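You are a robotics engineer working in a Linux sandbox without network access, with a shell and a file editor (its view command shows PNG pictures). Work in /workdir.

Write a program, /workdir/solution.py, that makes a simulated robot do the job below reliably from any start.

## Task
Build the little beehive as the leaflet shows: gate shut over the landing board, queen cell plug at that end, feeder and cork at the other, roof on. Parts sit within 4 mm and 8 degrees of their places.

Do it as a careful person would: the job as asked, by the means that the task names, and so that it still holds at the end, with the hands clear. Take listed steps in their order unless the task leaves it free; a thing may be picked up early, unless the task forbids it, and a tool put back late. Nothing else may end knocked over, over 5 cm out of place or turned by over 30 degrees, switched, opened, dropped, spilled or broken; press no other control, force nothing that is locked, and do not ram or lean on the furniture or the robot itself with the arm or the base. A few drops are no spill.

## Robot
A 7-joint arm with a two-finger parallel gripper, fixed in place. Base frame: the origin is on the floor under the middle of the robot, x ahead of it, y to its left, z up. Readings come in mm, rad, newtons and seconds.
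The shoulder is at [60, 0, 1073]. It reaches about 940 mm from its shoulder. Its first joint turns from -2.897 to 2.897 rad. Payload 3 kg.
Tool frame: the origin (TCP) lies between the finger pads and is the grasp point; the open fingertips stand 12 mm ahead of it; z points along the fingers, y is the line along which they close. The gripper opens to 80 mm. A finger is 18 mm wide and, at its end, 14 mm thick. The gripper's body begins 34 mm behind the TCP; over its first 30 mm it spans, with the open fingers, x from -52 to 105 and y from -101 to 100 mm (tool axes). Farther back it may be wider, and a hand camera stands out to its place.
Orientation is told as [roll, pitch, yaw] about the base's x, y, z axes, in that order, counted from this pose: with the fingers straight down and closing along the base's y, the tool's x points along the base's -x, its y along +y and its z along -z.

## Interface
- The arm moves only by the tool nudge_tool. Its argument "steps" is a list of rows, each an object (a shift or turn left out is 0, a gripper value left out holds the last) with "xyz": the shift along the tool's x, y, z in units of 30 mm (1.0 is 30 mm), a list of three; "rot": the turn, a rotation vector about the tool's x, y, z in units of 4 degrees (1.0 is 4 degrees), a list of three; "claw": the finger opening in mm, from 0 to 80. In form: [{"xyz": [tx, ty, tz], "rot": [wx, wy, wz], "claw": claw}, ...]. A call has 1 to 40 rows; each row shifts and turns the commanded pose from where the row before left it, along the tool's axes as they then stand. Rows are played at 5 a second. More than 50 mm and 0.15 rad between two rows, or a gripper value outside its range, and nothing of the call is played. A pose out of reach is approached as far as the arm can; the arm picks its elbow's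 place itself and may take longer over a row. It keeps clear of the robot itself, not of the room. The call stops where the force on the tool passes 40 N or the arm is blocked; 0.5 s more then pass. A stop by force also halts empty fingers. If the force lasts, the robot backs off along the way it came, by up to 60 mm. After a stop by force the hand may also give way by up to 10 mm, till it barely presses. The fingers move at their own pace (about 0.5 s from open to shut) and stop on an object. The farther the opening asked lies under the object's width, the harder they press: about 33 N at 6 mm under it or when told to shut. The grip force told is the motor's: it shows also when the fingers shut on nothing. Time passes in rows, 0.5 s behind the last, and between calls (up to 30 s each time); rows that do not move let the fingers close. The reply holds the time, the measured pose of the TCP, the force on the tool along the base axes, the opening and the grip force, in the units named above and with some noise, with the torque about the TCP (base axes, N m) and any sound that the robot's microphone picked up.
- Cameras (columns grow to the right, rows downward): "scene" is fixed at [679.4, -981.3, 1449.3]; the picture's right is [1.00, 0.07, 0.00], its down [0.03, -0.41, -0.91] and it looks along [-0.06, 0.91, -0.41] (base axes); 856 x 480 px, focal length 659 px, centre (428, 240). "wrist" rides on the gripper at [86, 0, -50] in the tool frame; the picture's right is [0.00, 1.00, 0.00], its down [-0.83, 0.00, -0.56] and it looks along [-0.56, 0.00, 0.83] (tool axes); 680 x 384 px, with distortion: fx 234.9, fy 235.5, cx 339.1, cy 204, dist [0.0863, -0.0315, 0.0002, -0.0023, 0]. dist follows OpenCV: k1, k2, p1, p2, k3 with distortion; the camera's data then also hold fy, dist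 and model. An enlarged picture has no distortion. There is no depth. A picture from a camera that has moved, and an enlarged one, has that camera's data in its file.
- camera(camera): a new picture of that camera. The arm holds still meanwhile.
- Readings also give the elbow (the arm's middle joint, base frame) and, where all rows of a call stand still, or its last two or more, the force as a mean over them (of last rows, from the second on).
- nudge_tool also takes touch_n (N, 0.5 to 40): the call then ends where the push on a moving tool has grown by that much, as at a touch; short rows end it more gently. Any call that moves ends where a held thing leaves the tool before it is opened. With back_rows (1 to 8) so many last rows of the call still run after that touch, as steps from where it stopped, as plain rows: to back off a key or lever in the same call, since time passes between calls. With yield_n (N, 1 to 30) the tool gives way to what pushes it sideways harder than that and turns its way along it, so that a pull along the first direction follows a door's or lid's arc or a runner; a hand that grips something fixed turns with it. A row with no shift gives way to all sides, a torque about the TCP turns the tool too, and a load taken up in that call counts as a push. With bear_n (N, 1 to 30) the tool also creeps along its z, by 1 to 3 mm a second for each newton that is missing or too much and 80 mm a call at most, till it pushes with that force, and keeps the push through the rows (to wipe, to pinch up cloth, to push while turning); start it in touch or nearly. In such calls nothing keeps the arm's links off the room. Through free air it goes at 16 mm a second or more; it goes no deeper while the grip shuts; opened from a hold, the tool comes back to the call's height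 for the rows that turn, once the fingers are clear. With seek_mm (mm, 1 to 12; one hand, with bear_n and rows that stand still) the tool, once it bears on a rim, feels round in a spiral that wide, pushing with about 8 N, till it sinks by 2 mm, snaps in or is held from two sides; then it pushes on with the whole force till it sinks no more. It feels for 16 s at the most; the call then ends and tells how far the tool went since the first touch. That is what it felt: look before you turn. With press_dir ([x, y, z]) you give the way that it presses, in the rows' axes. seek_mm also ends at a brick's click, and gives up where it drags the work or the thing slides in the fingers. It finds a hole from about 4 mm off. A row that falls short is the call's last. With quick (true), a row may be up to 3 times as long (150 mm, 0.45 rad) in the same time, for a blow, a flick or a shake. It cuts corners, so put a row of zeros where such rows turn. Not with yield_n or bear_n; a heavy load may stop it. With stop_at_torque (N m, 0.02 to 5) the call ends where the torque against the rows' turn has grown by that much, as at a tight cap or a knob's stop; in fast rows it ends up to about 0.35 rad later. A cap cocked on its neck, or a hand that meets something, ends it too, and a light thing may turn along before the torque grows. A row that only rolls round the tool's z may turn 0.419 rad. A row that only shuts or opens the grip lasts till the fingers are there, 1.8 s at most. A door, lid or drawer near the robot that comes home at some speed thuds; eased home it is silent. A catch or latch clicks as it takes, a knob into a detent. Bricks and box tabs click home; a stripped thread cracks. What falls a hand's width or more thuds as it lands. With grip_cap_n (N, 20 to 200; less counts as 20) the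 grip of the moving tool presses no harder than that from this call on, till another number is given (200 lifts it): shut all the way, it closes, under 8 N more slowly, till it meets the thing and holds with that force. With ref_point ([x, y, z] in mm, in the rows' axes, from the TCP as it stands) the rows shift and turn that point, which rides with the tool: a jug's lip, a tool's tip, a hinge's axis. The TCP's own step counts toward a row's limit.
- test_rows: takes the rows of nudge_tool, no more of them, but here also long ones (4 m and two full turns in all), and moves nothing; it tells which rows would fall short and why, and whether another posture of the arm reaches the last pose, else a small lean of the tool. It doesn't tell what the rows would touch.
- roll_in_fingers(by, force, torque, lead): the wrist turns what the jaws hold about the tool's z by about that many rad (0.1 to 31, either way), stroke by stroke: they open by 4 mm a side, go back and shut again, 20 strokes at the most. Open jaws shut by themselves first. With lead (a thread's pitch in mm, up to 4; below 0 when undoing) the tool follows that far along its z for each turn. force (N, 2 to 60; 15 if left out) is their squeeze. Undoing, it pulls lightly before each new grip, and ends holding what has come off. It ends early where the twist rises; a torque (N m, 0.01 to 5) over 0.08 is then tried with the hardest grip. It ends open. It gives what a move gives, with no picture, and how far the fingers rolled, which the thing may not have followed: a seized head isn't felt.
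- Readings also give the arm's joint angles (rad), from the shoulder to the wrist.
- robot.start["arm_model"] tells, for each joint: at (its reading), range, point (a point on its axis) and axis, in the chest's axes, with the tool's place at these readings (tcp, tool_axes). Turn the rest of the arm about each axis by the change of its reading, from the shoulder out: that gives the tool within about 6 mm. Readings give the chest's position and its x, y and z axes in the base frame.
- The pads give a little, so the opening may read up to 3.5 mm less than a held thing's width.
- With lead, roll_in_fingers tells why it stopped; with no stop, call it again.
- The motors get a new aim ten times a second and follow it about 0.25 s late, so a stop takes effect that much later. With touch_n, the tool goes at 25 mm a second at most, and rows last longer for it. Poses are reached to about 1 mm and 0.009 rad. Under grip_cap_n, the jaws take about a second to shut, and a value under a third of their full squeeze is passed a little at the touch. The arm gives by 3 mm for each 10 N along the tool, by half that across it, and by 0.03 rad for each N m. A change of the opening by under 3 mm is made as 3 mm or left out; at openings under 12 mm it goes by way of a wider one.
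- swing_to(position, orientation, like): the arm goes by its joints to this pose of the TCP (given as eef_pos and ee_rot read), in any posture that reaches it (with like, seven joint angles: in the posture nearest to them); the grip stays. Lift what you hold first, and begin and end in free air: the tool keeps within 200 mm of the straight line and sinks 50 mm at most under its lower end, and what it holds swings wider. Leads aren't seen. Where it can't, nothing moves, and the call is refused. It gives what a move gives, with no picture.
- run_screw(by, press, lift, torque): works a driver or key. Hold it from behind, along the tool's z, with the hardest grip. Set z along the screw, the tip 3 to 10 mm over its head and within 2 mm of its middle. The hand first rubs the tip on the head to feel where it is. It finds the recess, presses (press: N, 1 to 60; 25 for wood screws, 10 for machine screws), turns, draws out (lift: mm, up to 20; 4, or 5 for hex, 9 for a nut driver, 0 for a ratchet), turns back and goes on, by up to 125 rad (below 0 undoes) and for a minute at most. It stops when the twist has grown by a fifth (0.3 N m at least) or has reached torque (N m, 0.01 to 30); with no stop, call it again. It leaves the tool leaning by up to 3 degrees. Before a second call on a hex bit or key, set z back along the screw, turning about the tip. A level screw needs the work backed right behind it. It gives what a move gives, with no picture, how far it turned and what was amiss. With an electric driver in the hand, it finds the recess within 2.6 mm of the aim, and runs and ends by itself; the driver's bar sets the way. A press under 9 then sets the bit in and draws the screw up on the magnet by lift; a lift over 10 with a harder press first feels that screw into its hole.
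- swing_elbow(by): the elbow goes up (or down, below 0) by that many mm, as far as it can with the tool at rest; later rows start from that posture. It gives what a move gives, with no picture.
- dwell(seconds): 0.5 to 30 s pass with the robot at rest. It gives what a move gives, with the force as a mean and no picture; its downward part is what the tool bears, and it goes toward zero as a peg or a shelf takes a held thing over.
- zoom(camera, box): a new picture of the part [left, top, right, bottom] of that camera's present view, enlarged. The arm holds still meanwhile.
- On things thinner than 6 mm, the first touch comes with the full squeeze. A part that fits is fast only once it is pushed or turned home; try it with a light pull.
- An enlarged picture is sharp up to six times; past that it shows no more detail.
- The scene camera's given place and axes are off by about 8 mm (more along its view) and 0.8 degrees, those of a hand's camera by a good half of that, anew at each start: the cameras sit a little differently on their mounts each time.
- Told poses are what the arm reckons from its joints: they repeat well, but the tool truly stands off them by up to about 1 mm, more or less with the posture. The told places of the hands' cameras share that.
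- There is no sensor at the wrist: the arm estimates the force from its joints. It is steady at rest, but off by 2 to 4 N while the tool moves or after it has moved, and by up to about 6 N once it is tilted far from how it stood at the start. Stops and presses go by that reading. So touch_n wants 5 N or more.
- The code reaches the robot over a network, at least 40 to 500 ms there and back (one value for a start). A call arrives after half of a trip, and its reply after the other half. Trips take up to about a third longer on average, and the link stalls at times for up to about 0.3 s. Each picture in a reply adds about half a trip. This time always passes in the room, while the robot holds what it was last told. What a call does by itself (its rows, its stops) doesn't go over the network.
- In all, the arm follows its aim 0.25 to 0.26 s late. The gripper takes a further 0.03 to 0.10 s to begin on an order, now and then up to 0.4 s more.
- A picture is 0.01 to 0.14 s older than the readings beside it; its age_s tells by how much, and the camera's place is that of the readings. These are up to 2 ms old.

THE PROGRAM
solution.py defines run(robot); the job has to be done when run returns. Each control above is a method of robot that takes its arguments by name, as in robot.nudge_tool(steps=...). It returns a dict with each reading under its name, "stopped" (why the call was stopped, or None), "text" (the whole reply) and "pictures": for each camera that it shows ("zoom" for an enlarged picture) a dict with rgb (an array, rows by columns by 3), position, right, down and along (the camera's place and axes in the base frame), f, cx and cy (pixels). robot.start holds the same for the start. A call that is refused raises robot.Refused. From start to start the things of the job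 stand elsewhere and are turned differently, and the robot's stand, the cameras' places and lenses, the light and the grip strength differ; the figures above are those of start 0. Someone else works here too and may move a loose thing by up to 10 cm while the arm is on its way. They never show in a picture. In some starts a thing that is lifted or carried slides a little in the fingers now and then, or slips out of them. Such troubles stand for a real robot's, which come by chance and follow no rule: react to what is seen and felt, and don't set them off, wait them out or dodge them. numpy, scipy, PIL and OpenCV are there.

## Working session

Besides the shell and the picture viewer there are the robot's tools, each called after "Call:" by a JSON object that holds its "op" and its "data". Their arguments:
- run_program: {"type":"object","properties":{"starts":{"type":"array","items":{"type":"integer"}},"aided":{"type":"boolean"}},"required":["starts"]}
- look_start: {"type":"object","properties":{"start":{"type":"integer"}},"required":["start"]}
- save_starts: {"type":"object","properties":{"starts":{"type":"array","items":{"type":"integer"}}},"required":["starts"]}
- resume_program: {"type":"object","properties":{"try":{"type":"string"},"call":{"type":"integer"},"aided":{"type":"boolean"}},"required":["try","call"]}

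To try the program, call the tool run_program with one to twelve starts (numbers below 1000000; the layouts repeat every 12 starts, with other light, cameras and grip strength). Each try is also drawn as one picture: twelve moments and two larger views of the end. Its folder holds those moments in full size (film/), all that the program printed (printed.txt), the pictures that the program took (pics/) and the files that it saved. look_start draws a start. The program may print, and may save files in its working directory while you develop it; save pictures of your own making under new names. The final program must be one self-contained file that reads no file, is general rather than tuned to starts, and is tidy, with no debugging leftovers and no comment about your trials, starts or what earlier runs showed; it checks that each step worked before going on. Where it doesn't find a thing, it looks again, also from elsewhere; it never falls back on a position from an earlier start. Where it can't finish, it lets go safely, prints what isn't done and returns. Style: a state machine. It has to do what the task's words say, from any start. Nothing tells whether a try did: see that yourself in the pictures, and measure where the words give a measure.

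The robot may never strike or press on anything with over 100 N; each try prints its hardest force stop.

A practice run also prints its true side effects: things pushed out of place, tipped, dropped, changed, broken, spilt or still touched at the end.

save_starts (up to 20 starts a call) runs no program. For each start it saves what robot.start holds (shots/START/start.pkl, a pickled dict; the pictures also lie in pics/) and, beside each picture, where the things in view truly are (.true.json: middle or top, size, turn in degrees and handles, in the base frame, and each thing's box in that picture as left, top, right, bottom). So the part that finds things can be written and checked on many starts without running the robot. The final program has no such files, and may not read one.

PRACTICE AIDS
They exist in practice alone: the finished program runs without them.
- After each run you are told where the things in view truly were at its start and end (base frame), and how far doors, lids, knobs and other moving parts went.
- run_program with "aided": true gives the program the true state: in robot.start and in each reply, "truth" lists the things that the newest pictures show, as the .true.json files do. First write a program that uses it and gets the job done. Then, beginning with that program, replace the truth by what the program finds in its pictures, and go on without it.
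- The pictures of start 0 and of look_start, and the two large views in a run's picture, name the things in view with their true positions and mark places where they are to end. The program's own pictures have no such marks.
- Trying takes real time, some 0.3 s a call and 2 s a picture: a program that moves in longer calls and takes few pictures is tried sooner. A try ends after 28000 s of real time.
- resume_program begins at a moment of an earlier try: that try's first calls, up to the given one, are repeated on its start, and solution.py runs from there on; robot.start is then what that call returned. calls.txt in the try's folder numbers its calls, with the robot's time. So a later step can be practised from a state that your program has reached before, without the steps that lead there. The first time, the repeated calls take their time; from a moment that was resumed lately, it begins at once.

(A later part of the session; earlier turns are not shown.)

```bash
cd /workdir; cut -c1-180 runs/050_start210/log.txt | grep -v elbow | head -90
```

```text
[1 703s] STATE recover second cover
[14 727s]   refind cover [749. 391. 748.] (np.float64(0.93), array([749., 391., 748.]), array([ 0.  , -0.01, -1.  ]))
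[14 727s]   refound cover [749. 391. 748.] up [ 0.   -0.01 -1.  ]
[14 727s] STATE locate second cover
[14 727s] STATE plan second cover
[14 734s] STATE drag second cover
[14 734s]   drag cover [ 28.46 795.51 761.09  -0.07  -0.12 -13.89] [-13.28 -22.02   0.  ]
[18 748s]   sight cover 0.8 [-0.69  1.02 -0.36 -0.11 -0.14 -0.15]
[20 752s]   stop: stopped in row 15: the force on the tool changed by as much as was asked; the commanded pose now lies on the row's line, as far along as the tool got [-1.  -1.8 -
[20 752s]   off [ 28.46 795.51 751.09  -0.07  -0.12 -13.89] [ -2.06  -0.6  -10.21   0.14   0.1   -0.08] [ 25.  65. 101.] [ 0.64  1.21 -0.23  1.    0.19  0.84  0.2 ]
[27 759s]   sight cover 0.96 [ 3.66 -0.15  0.94 -0.05  0.06  1.55]
[27 759s]   dragged [-11.38 -19.56   0.69] [-0.16 -0.08  1.4 ]
[27 759s] STATE plan second cover
[28 847s]   route hold [   0.     -0.     -0.79   54.13   -0.   -171.67] tool polar [  28.72  772.44  756.96    0.5    -0.35 -124.55] berth None [ 23.66 656.98 820.6    0.95   0.11
[28 847s] STATE grasp second cover
[32 852s]   sight cover 0.94 [ 0.1   0.8   0.88 -0.03  0.07 -0.04]
[35 856s]   gap 56.2 squeeze 25.1
[37 858s]   in hand 0.72 [ 0.2   0.32  0.3  -0.   -1.18  0.23]
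[37 858s] STATE carry second cover
[39 868s] STATE insert second cover
[41 870s]   in hand 0.72 [-0.2   0.41  0.53  0.12 -0.31  0.35]
[41 870s]   line 25 miss [1.29 0.73] [ 1.03  0.15  0.95 -0.53  0.38  0.31]
[42 873s]   stop: stopped in row 11: the force on the tool changed by as much as was asked; the commanded pose now lies on the row's line, as far along as the tool got [-3.  -1.2 -
[42 873s]   off [ 23.7  657.49 817.74   0.96   0.1   96.02] [-0.61 -0.33 -0.63 -0.07 -0.05  0.03] [87. 65. 73.] [ 0.04  0.91  0.2   1.47  0.78  1.28 -2.33]
[42 873s]   down [0. 0. 0.] height -2.1 [-3.  -1.2 -0.8]
[42 873s] STATE release second cover
[45 875s] STATE locate second cover
[45 875s] STATE plan second cover
[46 913s]   route hold [  0.    -0.    -0.06  -0.   -55.     0.  ] tool polar [ 23.72 656.9  820.6    0.61   0.07 -83.72] berth None [ 56.16 707.25 838.37  -0.58  -0.2  108.66]
[46 913s] STATE grasp second cover
[50 919s]   sight cover 0.64 [-0.93  0.26  1.62 -0.77 -0.12  0.04]
[53 922s]   gap 56.4 squeeze 24.7
[55 925s]   in hand 0.81 [-1.39  0.2   1.35 -0.02 -0.25 -0.46]
[55 925s] STATE carry second cover
[58 940s] STATE insert second cover
[60 942s]   in hand 0.86 [-1.18  0.19  1.11 -0.07 -0.2  -0.26]
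[60 942s]   line 25 miss [1.54 0.83] [-1.26 -0.24 -1.03  0.11 -0.31 -0.39]
[62 944s]   in hand 0.88 [-1.2   0.19  1.11 -0.07 -0.21 -0.26]
[62 944s]   line 25 miss [0.24 0.26] [-0.18  0.09  0.24  0.1   0.08 -0.12]
[63 947s]   stop: stopped in row 10: the force on the tool changed by as much as was asked; the commanded pose now lies on the row's line, as far along as the tool got [-1.4 -1.5 -
[63 947s]   off [ 56.12 707.53 836.97  -0.58  -0.2  108.61] [ 2.35  0.09 -2.54  0.01 -0.11 -0.03] [116.  29. 139.] [ 1.05  0.76  0.04  1.61 -0.89  0.84 -1.16]
[63 947s]   down [0. 0. 0.] height 0.4 [-1.4 -1.5 -2.4]
[63 947s] STATE release second cover
[66 950s] STATE locate second cover
[66 950s] STATE plan second cover
[67 970s]   route hold [  40.      0.     16.45   -0.   -135.     -0.  ] tool polar [ 54.91 712.69 878.37   0.74   0.27 109.93] berth None [ 61.07 596.24 774.19  -0.54   0.57  43.7
[67 970s] STATE grasp second cover
[71 974s]   sight cover 1.03 [-2.62  0.98  0.49 -1.63  0.56 -0.35]
[74 978s]   gap 56.8 squeeze 24.5
[76 981s]   in hand 0.84 [-1.03 -0.03 -0.35 -0.72  0.37 -1.56]
[76 981s] STATE carry second cover
[78 990s] STATE insert second cover
[80 992s]   in hand 0.88 [-0.44 -0.09 -0.76 -0.8   0.06 -1.6 ]
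[80 992s]   line 25 miss [1.9  1.57] [ 1.43  0.18 -0.19  1.73  0.04  0.89]
[82 995s]   in hand 0.89 [-0.43 -0.1  -0.78 -0.86  0.06 -1.65]
[82 995s]   line 25 miss [0.19 0.53] [-0.11 -0.3   0.14  0.31 -0.1  -0.11]
[83 998s]   stop: stopped in row 10: the force on the tool changed by as much as was asked; the commanded pose now lies on the row's line, as far along as the tool got [-1.  -2.3  
[83 998s]   off [ 60.98 595.77 770.94  -0.55   0.56  42.57] [ 2.88 -0.64 -2.    0.02  0.   -0.02] [ 72. 102. 142.] [ 1.15  0.96  0.07  1.38 -0.49  1.5  -0.38]
[83 998s]   down [0. 0. 0.] height 0.5 [-1.  -2.3  0.2]
[83 998s] STATE release second cover
[86 1000s] STATE locate second cover
[86 1000s] STATE plan second cover
[87 1001s]   route hold [  0.   0.  17.   0. 180.   0.] tool polar [ 58.28 568.03 774.73   0.    -0.    46.55] berth hive [ 38.9  647.27 894.88   0.04  -0.24 101.49]
[87 1001s] STATE grasp second cover
[90 1003s]   sight cover 0.97 [-0.39 -0.27 -4.71 -4.47 -2.64  0.74]
[90 1003s] STATE plan second cover
[91 1004s]   route hold [ -25.      0.     18.92   -0.   -165.     -0.  ] tool polar [ 56.35 549.69 770.72  -0.21   0.08  48.62] berth hive [ 36.74 652.24 896.93  -0.21  -0.29 101.
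[91 1004s] STATE grasp second cover
[94 1006s]   sight cover 0.97 [ 0.36 -0.04  0.15 -0.06  0.   -0.04]
[97 1010s]   gap 56.2 squeeze 25.1
[99 1012s]   in hand 0.81 [-0.06  0.08 -0.49 -0.18 -0.04  0.17]
[99 1012s] STATE carry second cover
[101 1017s]   confirm hive 0.76 [-1.09 -0.64  0.12]
[102 1018s] STATE insert second cover
[104 1020s]   in hand 0.69 [-0.17  0.08 -0.38 -0.18 -0.14  0.15]
[104 1020s]   anchor 0.77 [546.3  385.58 -39.65]
[104 1020s]   line 40 miss [0.47 0.37] [ 0.46 -0.31  0.18  0.14 -0.08 -0.03]
[106 1023s]   in hand 0.85 [-0.13  0.1  -0.45 -0.09 -0.09  0.21]
[106 1024s]   anchor 0.76 [546.39 385.78 -39.65]
[106 1024s]   line 8 miss [0.03 0.65] [ 0.01 -0.6   0.2   0.05 -0.04 -0.04]
[107 1026s]   down [0. 0. 0.] height 0.5 [-0.9 -0.2 -1.3]
[107 1026s] STATE release second cover
[110 1028s] STATE check second cover
[115 1035s]   confirm hive 0.76 [ 1.31  0.23 -0.08]
[115 1036s]   measure [0.97 0.9  0.59 0.51 0.51 0.86 0.55 0.75] [ 1.52 -0.04  0.89] 0.5
[115 1036s] STATE choose second cover
[115 1036s] CHECKPOINT 692 11 table 740.0
[115 1036s] STATE finish None
```

View /workdir/runs/050_start210/film.png

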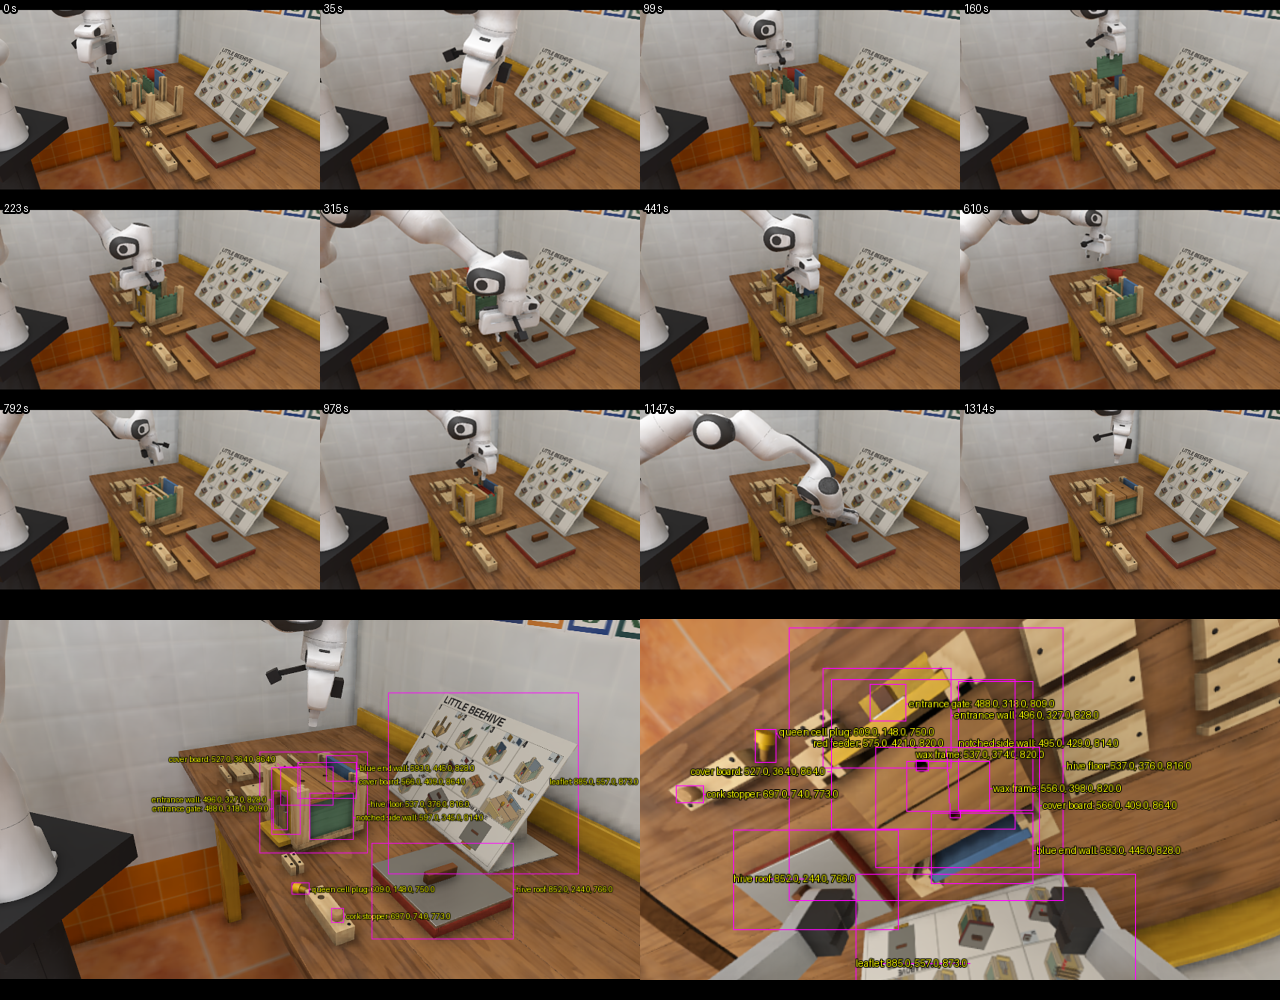

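```bash
cd /workdir; ./mk "dict()"; timeout 570 ./dryall
```

```text
2739 solution.py
00:15  roof | 01:15  roof | 02:17  roof | 03:14  roof | 04:16  roof | 05:17  roof | 06:15  roof | 07:17  roof | 08:16  roof | 09:19  roof | 10:17  roof | 11:18  roof | 
```

```bash
cd /workdir; ./mkfinal; awk 'length>120{print FILENAME": "FNR": "length}' solution.py; cat dev/wrap.py | head -30
```

```text
undefined: set()
unused defs: []
unused attrs: set()
unused globals: set()
2662 lines; longest 120 ; over 120: 0
# wraps lines over 120 columns inside their brackets (AST unchanged); prints those it cannot
import glob, io, tokenize, ast
for f in sorted(glob.glob('/workdir/src/*.py')):
    src=open(f).read(); before=ast.dump(ast.parse(src)); lines=src.split('\n'); cands={}; stack=[]; prev=None
    for t in tokenize.generate_tokens(io.StringIO(src).readline):
        row=t.start[0]-1
        if stack and prev and prev.end[0]==t.start[0] and t.start[1]>prev.end[1]:
            rank={'for':0,'if':1.5,'else':2.5,'and':2,'or':2,'+':3,'-':3.5,'*':4,'@':4}.get(t.string, None) if prev.string!=',' else 1
            if rank is not None and prev.string not in ('=','(','[','if','else','and','or','+','-','*','@','<','>','in','=='):
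                cands.setdefault(row,[]).append((len(stack),rank,t.start[1],stack[-1]))
        if t.type==tokenize.OP and t.string in '([{': stack.append((row,t.start[1]+1, lines[row][t.start[1]+1:].strip()==''))
        if t.type==tokenize.OP and t.string in ')]}': stack.pop()
        prev=t
    for k,l in enumerate(lines):
        if len(l)>120 and not l.strip().startswith('log('):
            ok=[(d*2.2+r-c/200,c,(len(l)-len(l.lstrip())+4 if s[2] else s[1])) for d,r,c,s in cands.get(k,[]) if c<=121]
            ok=[o for o in ok if o[2]+len(l)-o[1]<=120 and o[2]<o[1]-8 and not (o[2]==len(l)-len(l.lstrip())+4 and l.lstrip().startswith('"'))]
            if ok:
                _,c,ind=min(ok); lines[k]=l[:c].rstrip()+'\n'+' '*ind+l[c:]; print(lines[k])
            else: print('!!',f[-12:],k+1,l.strip()[:50])
    new='\n'.join(lines); assert ast.dump(ast.parse(new))==before; open(f,'w').write(new)
```

```bash
cd /workdir; cat src/60_scene.py
```

```text
# ---------------------------------------------------------------- the scene

SHOULDER_OVER_FOOT = 333.0
CRUISE = POST_TOP + 24
CERTAIN, FOUND, STILL_THERE = 0.78, 0.6, 0.35
ALL_SIDES = (-85, 0, 85, 170)
FENCE = 165.0
NEAR_RING = [(bearing, 450, 400, 0.26) for bearing in (-36, -12, 12, 32)]
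OUTLOOKS = [(bearing, 500, 380, -0.2) for bearing in (-14, 14)]
FAR_RING = [(bearing, 640, 320, 0.17) for bearing in (38, 19, 0, -20, -40)]
INVENTORY = ({"roof": 1, "side": 2, "blue": 1, "entrance": 1, "frame": 3, "feeder": 1},
             {"wall rack": 1, "frame rack": 1, "cover": 2, "block": 1},
             {"stand": 1, "gate": 1, "plug": 1, "cork": 1})


class Scene:
    """What is known of the table and the things on it, and the safe ways for the hand among them."""

    def __init__(self, robot):
        self.arm = Arm(robot)
        self.camera = Camera(robot, self.arm)
        self.bodies, self.outposts, self.ground = [], [], None
        self.table = self.arm.shoulder[2] - SHOULDER_OVER_FOOT
        picture = robot.start["pictures"]["scene"]
        eye, along = np.array(picture["position"]), np.array(picture["along"])
        self.bearing = heading(eye + along * (self.table + 120 - eye[2]) / along[2] - self.arm.shoulder)

    def every(self, kind):
        return [body for body in self.bodies if body.kind == kind]

    def one(self, kind):
        return next(iter(self.every(kind)), None)

    @property
    def middle(self):
        return self.arm.from_polar([self.bearing, 660, self.table, 0, 0, 0])[:3, 3]

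    @property
    def load(self):
        return next((body for body in self.bodies if body.held), None)

    def besides(self, *bodies):
        return [body for body in self.bodies if body not in bodies]

    def rested(self, body):
        """The body's pose, set right down on the table, or a peg's on its block, if it nearly rests there."""
        rise = self.table + BLOCK_TOP - body.pose[2, 3]
        if body.kind in PEGS and body.pose[2, 2] > 0.98 and abs(rise) < 5:
            return raised(levelled(body.pose), rise)
        for rest in RESTS[body.kind]:
            upward = body.pose[:3, :3] @ rest[2, :3]
            rise = self.table + apply(rest, body.shape.middle)[2] - body.middle[2]
            if angle_between(upward, UP) < 6 and abs(rise) < 5:
                return raised(body.pivot @ twist([0, 0, 0, *np.cross(upward, UP)]) @ inv(body.pivot) @ body.pose, rise)
        return body.pose

    # -- room to move

    def room_for(self, shape, pose, ignore=(), limit=25.0):
        """How far a shape at this pose is from the things on the table."""
        for body in self.besides(self.load, *ignore):
            limit = separation(shape, pose, body.shape, body.pose, limit)
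        return limit

    def room_for_forearm(self, tool, ignore=(), limit=25.0):
        """How far the forearm is from the table and the things on it."""
        links = self.arm.links(tool)
        limit = min(limit, links[:, 2].min() - LINK_RADIUS - self.table)
        for body in self.besides(self.load, *ignore):
            if np.linalg.norm(links - body.middle, axis=1).min() < body.shape.radius + LINK_RADIUS + limit:
                points = apply(body.pose, body.shape.cloud[::3])
                limit = min(limit, np.linalg.norm(points[:, None] - links, axis=2).min() - LINK_RADIUS)
        return limit

    def carried(self, tool):
        """The shapes that move with the tool, each with its pose."""
        load = [(self.load.shape, tool @ self.load.pose)] if self.load else []
        return [(hand_shape(round(self.arm.gap)), tool)] + load

    def lowest(self, tool):
        return min(apply(pose, shape.points)[:, 2].min() for shape, pose in self.carried(tool)) - self.table

    def room_at(self, tool, limit=25.0):
        """The room round the arm with the hand as it is now, and round its load."""
        limit = self.room_for_forearm(tool, limit=min(limit, self.lowest(tool)))
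        for shape, pose in self.carried(tool):
            limit = self.room_for(shape, pose, limit=limit)
        return limit

    def lifted(self, tool, height):
        """The pose above this one where nothing of hand and load hangs lower than the height."""
        return raised(tool, max(0, height - self.lowest(tool)))

    def cruising(self, tool, extra=0):
        """The pose above this one from which hand and load pass over the hive."""
        return self.arm.within_reach(self.lifted(tool, CRUISE + extra), 4)

    def clear(self, poses):
        return all(self.room_at(pose, 13) > 12 for pose in poses)

    def inland(self, tool, step=25):
        """A low way from the pose that takes a small load away from the table's edge before it is lifted high."""
        def worth(way):
            depth = self.depth_in_kit(apply(way[-1] @ self.load.pose, self.load.shape.middle))
            return min(depth, 110) - sum(apart(a, b)[0] for a, b in zip(way, way[1:])) / 8

        if not self.load or self.load.kind not in ("gate", *PEGS) or self.lowest(tool) > 80:
            return [tool]
        low = self.lifted(tool, 58)
        ways, seen = [((0, 0), [low])], set()
        for (x, y), way in ways:
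            for cell in {(x + a, y + b) for a in (-1, 0, 1) for b in (-1, 0, 1)} - seen if len(way) < 13 else ():
                seen.add(cell)
                pose = shift(*np.multiply(cell, step)) @ low
                if worth([pose]) > min(worth([low]), 0) - 15 and min(self.arm.leeway(pose)) > 4 and self.clear([pose]):
                    ways.append((cell, way + [pose]))
        return next((way for way in sorted((way for _, way in ways), key=worth, reverse=True)
                     if self.clear(divide(way[-1], [self.cruising(way[-1])], 20))), [tool])

    def way_to(self, goal, start):
        """The poses of a free way: direct if that is clear, else over the top of things."""
        direct = self.arm.arc(start, goal)
        if (goal[2, 2] < -0.93 or apart(start, goal)[0] < 100) and self.clear(divide(start, direct, 25, 12)):
            return direct
        low = self.inland(start)
        direct = self.arm.arc(low[-1], goal)
        if len(low) > 1 and goal[2, 2] < -0.93 and self.clear(divide(low[-1], direct, 25, 12)):
            return low + direct
        for extra, inward in itertools.product((0, 50, 120, 200), (0, 70, 150)):
            first, last = (self.cruising(pose, extra) for pose in (low[-1], goal))
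            between = [self.arm.within_reach(self.arm.from_polar(self.arm.polar(pose) - (0, inward, 0, 0, 0, 0)), 4)
                       for pose in (first, last)]
            way = [first, between[0], *(self.cruising(pose, extra) for pose in self.arm.arc(*between)), last]
            if self.clear(divide(first, way, 30, 15)):
                return low + way + [goal]
        raise Setback("there is no free way for the hand")

    def travel(self, goal):
        """Takes the hand to the pose; a leaning hand comes down only once the elbow is up."""
        way = self.way_to(goal, self.arm.aim)
        for leg in (way[:-1], way[-1:]) if goal[2, 2] > -0.93 and len(way) > 1 else (way,):
            self.arm.go(*leg, speed=170 if self.load else 230, rest=1)
            self.arm.raise_elbow()

    # -- looking

    def fenced(self, tool):
        """Whether the hand keeps near the kit, and so off the room's walls."""
        outline = cv2.convexHull(np.float32([self.arm.shoulder[:2], *self.outposts]))
        return not self.outposts or all(cv2.pointPolygonTest(outline, (x, y), True) > -FENCE
                                        for x, y, _ in apply(tool, hand_shape(80).points[::25]))

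    def viewpoint(self, point, roll, distance, lean=16):
        """A free pose from which the camera has the point in the middle of its view, or None."""
        for share, extra in itertools.product((1, 0.5, 0), range(0, 300, 30)):
            facing = turn("z", heading(point - self.arm.shoulder) + share * roll) @ turn("y", lean) @ DOWN
            eye = point - (distance + extra) * (facing @ self.camera.seat)[:3, 2]
            pose = self.arm.within_reach(shift(*eye) @ facing @ shift(*-self.camera.seat[:3, 3]), 20)
            if self.room_at(pose) > 20 and self.fenced(pose):
                return pose
        return None

    def exposure(self, body, tool):
        """The share of the body's edges that the camera would see from this pose."""
        eye = (tool @ self.camera.seat)[:3, 3]
        points = apply(body.pose, body.shape.points[body.shape.facing(apply(inv(body.pose), eye))])
        for other in self.besides(self.load):
            back = inv(other.pose)
            points = points[~other.shape.hides(apply(back, points), apply(back, eye))]
        return len(points) / len(body.shape.points)

    def best_sides(self, body, distance, lean):
        """The two rolls of the hand, well apart, from which the body shows best."""
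        present, worth = self.arm.polar(self.arm.aim)[5], {}
        for roll in range(-100, 190, 20):
            pose = self.viewpoint(body.middle, roll, distance, lean)
            if pose is not None and abs(self.arm.polar(pose)[5] - roll) < 15:
                worth[roll] = self.exposure(body, pose) * distance / np.linalg.norm(pose[:3, 3] - body.middle)
        best = max([*worth.values(), 0.01])
        pairs = [(a, b) for a in worth for b in worth if 60 <= abs(a - b) <= 100]
        return max(pairs, key=lambda pair: (worth[pair[0]] + worth[pair[1]]) / best - abs(pair[0] - present) / 600,
                   default=(-40, 40))

    def shoot(self, *bodies, margin=15):
        """A picture of the bodies and the margin round them."""
        corners = np.array(list(itertools.product(SIGNS, repeat=3)))
        return self.camera.shoot(np.vstack([
            apply(self.arm.aim @ body.pose if body.held else body.pose,
                  body.shape.middle + corners * (body.shape.high - body.shape.middle + margin)) for body in bodies]))

    def views_of(self, body, rolls, distance, margin=15, lean=16):
        """Pictures of the body from several sides."""
        views = []
        self.arm.fingers(80)
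        for roll in rolls or self.best_sides(body, distance, lean):
            pose = self.viewpoint(body.middle, roll, distance, lean)
            if pose is not None:
                self.travel(pose)
                views.append(self.shoot(body, margin=margin))
        if not views:
            raise Setback(f"there is no room to look at the {body.kind}")
        return views

    def sweep(self, stations=NEAR_RING + FAR_RING, turned=0):
        """Pictures of the whole table."""
        views = []
        self.arm.fingers(80)
        for bearing, radius, height, lean in stations:
            pose = self.arm.from_polar([self.bearing + bearing + turned, radius, self.table + height, 0, lean, 0])
            high = self.lifted(self.arm.aim, 300)
            self.arm.go(high, *self.arm.arc(high, pose), speed=240, rest=1)
            self.arm.raise_elbow()
            views.append(self.camera.shoot())
        return views

    def chart(self, views, known, table=None):
        return Chart(views, known, self.middle, 520, table or self.table)

    def learn_table_tone(self, views):
        spots = np.array([self.arm.from_polar([self.bearing + bearing, radius, self.table, 0, 0, 0])[:3, 3]
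                          for bearing in range(-30, 31, 3) for radius in range(520, 860, 30)])
        tones = [tone(view.sample(view.project(spots)[0][None])[0])[view.shows(spots, [])] for view in views]
        self.camera.table_tone = np.median(np.concatenate(tones), axis=0)

    def find_hive(self, views):
        """Looks for the hive's floor, first level with the arm's foot and then at other heights."""
        for height in self.table + np.array([0, -30, 30, -60, 60]):
            for pose in self.chart(views, [], height).candidates("hive", 0, 2):
                hive = Body("hive", pose)
                best = best_views(hive, views, [], 1)
                fit(hive, best, [], spread(5, 5, 7, 0.5, 0.5, 2))
                if merit_of(hive, best, []) > 0.7:
                    hive.pose = levelled(hive.pose)
                    return hive
        raise Setback("the hive's floor is not in sight")

    def calibrate(self, hive, views):
        """Finds how the camera sits on the hand, from the hive as it shows from several sides."""
        sightings, points = [], hive.shape.points[::100]
        for view in views:
            seen = Body("hive", hive.pose)
            if view.shows(apply(seen.pose, points), []).mean() > 0.7:
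                if fit(seen, [view], [], spread(6, 6, 8, 0.5, 0.5, 1)) > 0.55:
                    sightings.append((view.told, apply(inv(view.pose) @ seen.pose, points)))

        def misfit(x):
            true = apply(hive.pose @ twist([*x[6:9], 0, 0, x[9]]), points)
            return np.concatenate([(apply(told @ twist(x[:6]), local) - true).ravel() for told, local in sightings]
                                  + [x[:6] / spread(10, 10, 10, 1, 1, 1)])

        if len(sightings) < 4:
            raise Setback("the hive's floor does not show well enough")
        x = least_squares(misfit, np.zeros(10), loss="soft_l1").x
        self.camera.error, hive.pose = twist(x[:6]), hive.pose @ twist([*x[6:9], 0, 0, x[9]])
        for _ in range(2):
            settle({hive: spread(2, 2, 2, 0.01, 0.01, 1)}, views, self.bodies, spread(2, 2, 2, 0.3, 0.3, 0.3))
        self.table = hive.pose[2, 3]

    def sightings(self, body, views, middle, half):
        """Where the views may show the body, at rest or fallen, within so far of the middle; the likeliest first."""
        others = self.besides(body, *body.riders)
        known = [other for other in others if other.kind not in ("block", "stand")]
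        found = search(body, Chart(views, known, middle, half + 60, self.table), others, 3, fallen=True)
        if body.kind != "hive":
            top = middle[2] + 50 if half < 100 else self.table + CRUISE
            low, high = np.r_[middle[:2] - half, self.table], np.r_[middle[:2] + half, top]
            found += search_fallen(body, views, others, low, high)
        alike = [other.middle for other in others if other.kind == body.kind and not other.lost]
        found = [(merit * min(1, uncovered(other, others) / (0.3 if body.kind in PEGS else 0.7)), other)
                 for merit, other in found if self.depth_in_kit(other.middle) > -FENCE
                 and all(np.linalg.norm(other.middle - place) > 10 for place in alike)]
        return sorted(found, key=lambda pair: -pair[0])

    def leads(self, body):
        """Yields likely poses of a lost body: where it was last seen, round there, and then on the whole table."""
        if body.lost:
            yield body
        below = body.twin(raised(body.pose, min(0, self.table + 60 - body.middle[2])))
        for near in (True, False):
            views = self.views_of(below, (-70, 0, 70), 300, 130) if near else self.sweep(turned=-6)
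            places = []
            for merit, lead in self.sightings(body, views, *((below.middle, 220) if near else (self.middle, 460))):
                new = all(np.linalg.norm(lead.middle - place) > 60 for place in places)
                if new and merit > STILL_THERE and len(places) < 3:
                    places.append(lead.middle)
                    yield lead

    def refind(self, body):
        """Finds a body that has been moved or has fallen; each lead gets a close look from all sides."""
        results = []
        for lead in self.leads(body):
            views = self.views_of(lead, ALL_SIDES, 170 + 0.8 * body.shape.radius, 45, 12)
            results += [(merit, found, views) for merit, found in self.sightings(body, views, lead.middle, 55)[:1]]
            log("  refind", body.kind, lead.middle.round(), *[(round(m, 2), f.middle.round(), f.pose[2, :3]) for m, f, _ in results[-1:]])
            if results and results[-1][0] > CERTAIN:
                break
        merit, found, views = max(results, key=lambda result: result[0], default=(0, None, None))
        if merit < FOUND:
            raise Setback(f"the {body.kind} is not in sight")
        body.put(found.pose)
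        body.lost = False
        if body.kind == "entrance":
            face_rails(body, views, self.bodies)
        overlay(views[-1], self.bodies, "refind_" + body.kind)

    def confirm(self, body, views):
        """Fits a standing body to new pictures and tells whether it has shifted; it is a setback if it is gone."""
        before = body.pose
        fit_either(body, views, self.bodies, on_table(2, 1), on_table(7, 3), 0.1)
        share = edge_share(body, views, self.bodies)
        log("  confirm", body.kind, round(share, 2), six(inv(before) @ body.pose)[[0, 1, 5]])
        if share < STILL_THERE:
            body.put(before)
            raise Setback(f"the {body.kind} is not where it was")
        return apart(before, body.pose)[0] > 4

    def missing(self, group):
        return {kind: count - len(self.every(kind)) for kind, count in group.items() if count > len(self.every(kind))}

    def take_stock(self, views, around=None):
        """Searches the views for everything that is not known yet, big things first."""
        for group in filter(self.missing, INVENTORY):
            middle, half = (around.middle, 240) if around else (self.middle, 520)
            chart = Chart(views, self.bodies, middle, half, self.table)
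            for kind, count in self.missing(group).items():
                for merit, body in search(Body(kind), chart, self.bodies, count):
                    log("  found", kind, round(merit, 2), body.middle.round())
                    if merit > FOUND:
                        self.enter(body, views)

    def look_closer(self):
        """Searches for what is still missing in closer pictures round the things that are known."""
        for body in [body for kind in ("block", "gate", "cover", "blue") for body in self.every(kind)]:
            if any(map(self.missing, INVENTORY)):
                self.take_stock(self.views_of(body, (-60, 0, 60), 260, 130), body)

    def enter(self, body, views):
        if body.kind == "entrance":
            face_rails(body, views, self.bodies)
        self.bodies.append(body)

    def depth_in_kit(self, point):
        """How far the point is inside the area that the kit first took up, where there is sure to be table."""
        return cv2.pointPolygonTest(self.ground, (point[0], point[1]), True)

    def free_spots(self, near, radius, ample):
        """Places among the kit with this much bare table round them, first those that are near and have ample room."""
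        grid = np.array([(*near[:2] + step, self.table + 5) for step in
                         np.mgrid[-420:421:20, -420:421:20].reshape(2, -1).T])
        depth = np.array([self.depth_in_kit(spot) for spot in grid])
        grid, depth = grid[depth > 0], np.minimum(depth[depth > 0], 50)
        room = np.full(len(grid), 999.0)
        for body in self.besides(self.load):
            footprint = apply(body.pose, body.shape.cloud[::4])[:, :2]
            room = np.minimum(room, np.linalg.norm(grid[:, None, :2] - footprint, axis=2).min(1))
        spots = []
        for k in np.argsort(np.linalg.norm(grid - near, axis=1) - 3 * np.minimum(room, ample) - 2 * depth):
            if room[k] > radius and all(np.linalg.norm(grid[k] - spot) > 35 for spot in spots):
                spots.append(grid[k] - 5 * UP)
        return spots

    def touch_table(self):
        """The table's true height, felt with the fingertips on the hive's nearest post."""
        hive = self.one("hive")
        tops = apply(hive.pose, [(69 * a, 77 * b, POST_TOP + FINGERTIP) for a in SIGNS for b in SIGNS])
        top = min(tops, key=lambda point: np.linalg.norm(point - self.arm.shoulder))
        pose = shift(*top) @ turn("z", heading(top - self.arm.shoulder)) @ DOWN
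        self.arm.fingers(0)
        self.travel(raised(pose, 45))
        if self.confirm(hive.twin(hive.pose), [self.shoot(hive)]):
            raise Setback("the hive has been moved")
        self.arm.go(raised(pose, 10), speed=100, rest=1)
        touched = not self.arm.feel(raised(pose, -8), 5, 8)
        height = self.arm.pose[2, 3] - top[2]
        self.arm.go(raised(pose, 45))
        return self.table + height if touched else self.table

    def survey(self):
        """Finds the table and the kit, and calibrates the camera on the way."""
        views = self.sweep(NEAR_RING)
        self.learn_table_tone(views)
        hive = self.find_hive(views)
        self.bodies, self.table, self.bearing = [hive], hive.pose[2, 3], heading(hive.middle - self.arm.shoulder)
        views += self.sweep(OUTLOOKS + FAR_RING)
        self.learn_table_tone(views)
        for turned in (0, -12, 12):
            views += self.sweep(OUTLOOKS, turned) if turned else []
            found = search(Body("leaflet"), self.chart(views, [hive]), [hive])
            self.bodies += [body for merit, body in found if merit > FOUND]
            if self.one("leaflet"):
                break
        views += self.views_of(hive, ALL_SIDES, 300, lean=20)
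        self.calibrate(hive, views)
        for leaflet in self.every("leaflet"):
            fit(leaflet, views, self.bodies, spread(4, 4, 2, 1, 1, 1))
            self.bodies = self.besides(leaflet) + [Body("easel", leaflet.pose)]
        self.take_stock(views)
        self.outposts = [body.middle[:2] for body in self.bodies if body.kind not in ("easel", "gate", "plug")]
        self.look_closer()
        feet = np.vstack([apply(body.pose, body.shape.points)
                          for body in self.bodies if body.kind not in ("gate", "plug")])
        self.ground = cv2.convexHull(np.float32(feet[feet[:, 2] < self.table + 6, :2]))
        table = self.touch_table()
        log("  table", self.table, table, [(b.kind, b.middle.round()) for b in self.bodies])
        standing = [body for body in self.bodies if body.kind in ("hive", "roof", "cover", "block")]
        for body in self.bodies:
            body.pose = raised(body.pose, table - self.table)
        self.camera.error = shift(*(table - self.table) * np.array([0, 0.56, -0.83])) @ self.camera.error
        self.table = table
        for body in standing:
            body.pose = levelled(raised(body.pose, table - body.pose[2, 3]))
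        for _ in range(2):
            settle({body: spread(2, 2, 0.03, 0.01, 0.01, 1) for body in standing}, views, self.bodies,
                   spread(2, 2, 2, 0.3, 0.3, 0.3))
        for body in self.bodies:
            if body.kind in ("feeder", "gate", *SMALL, *RACKS):
                body.pose = self.rested(body)
                settle({body: on_table(2, 2)}, views, self.bodies)
            if body.kind in RACKED:
                body.pose = raised(body.pose, table - body.pose[2, 3])
```

```bash
cd /workdir; mkdir -p src_051; cp src/* src_051/; cp solution.py final_051.py; grep -nE "\blog\(|overlay\(|checkpoint\(|open\(|pickle|truth" solution.py
```

```text
877:    red, green, blue = np.moveaxis(np.log(np.maximum(rgb, 0) + 4), -1, 0)
```

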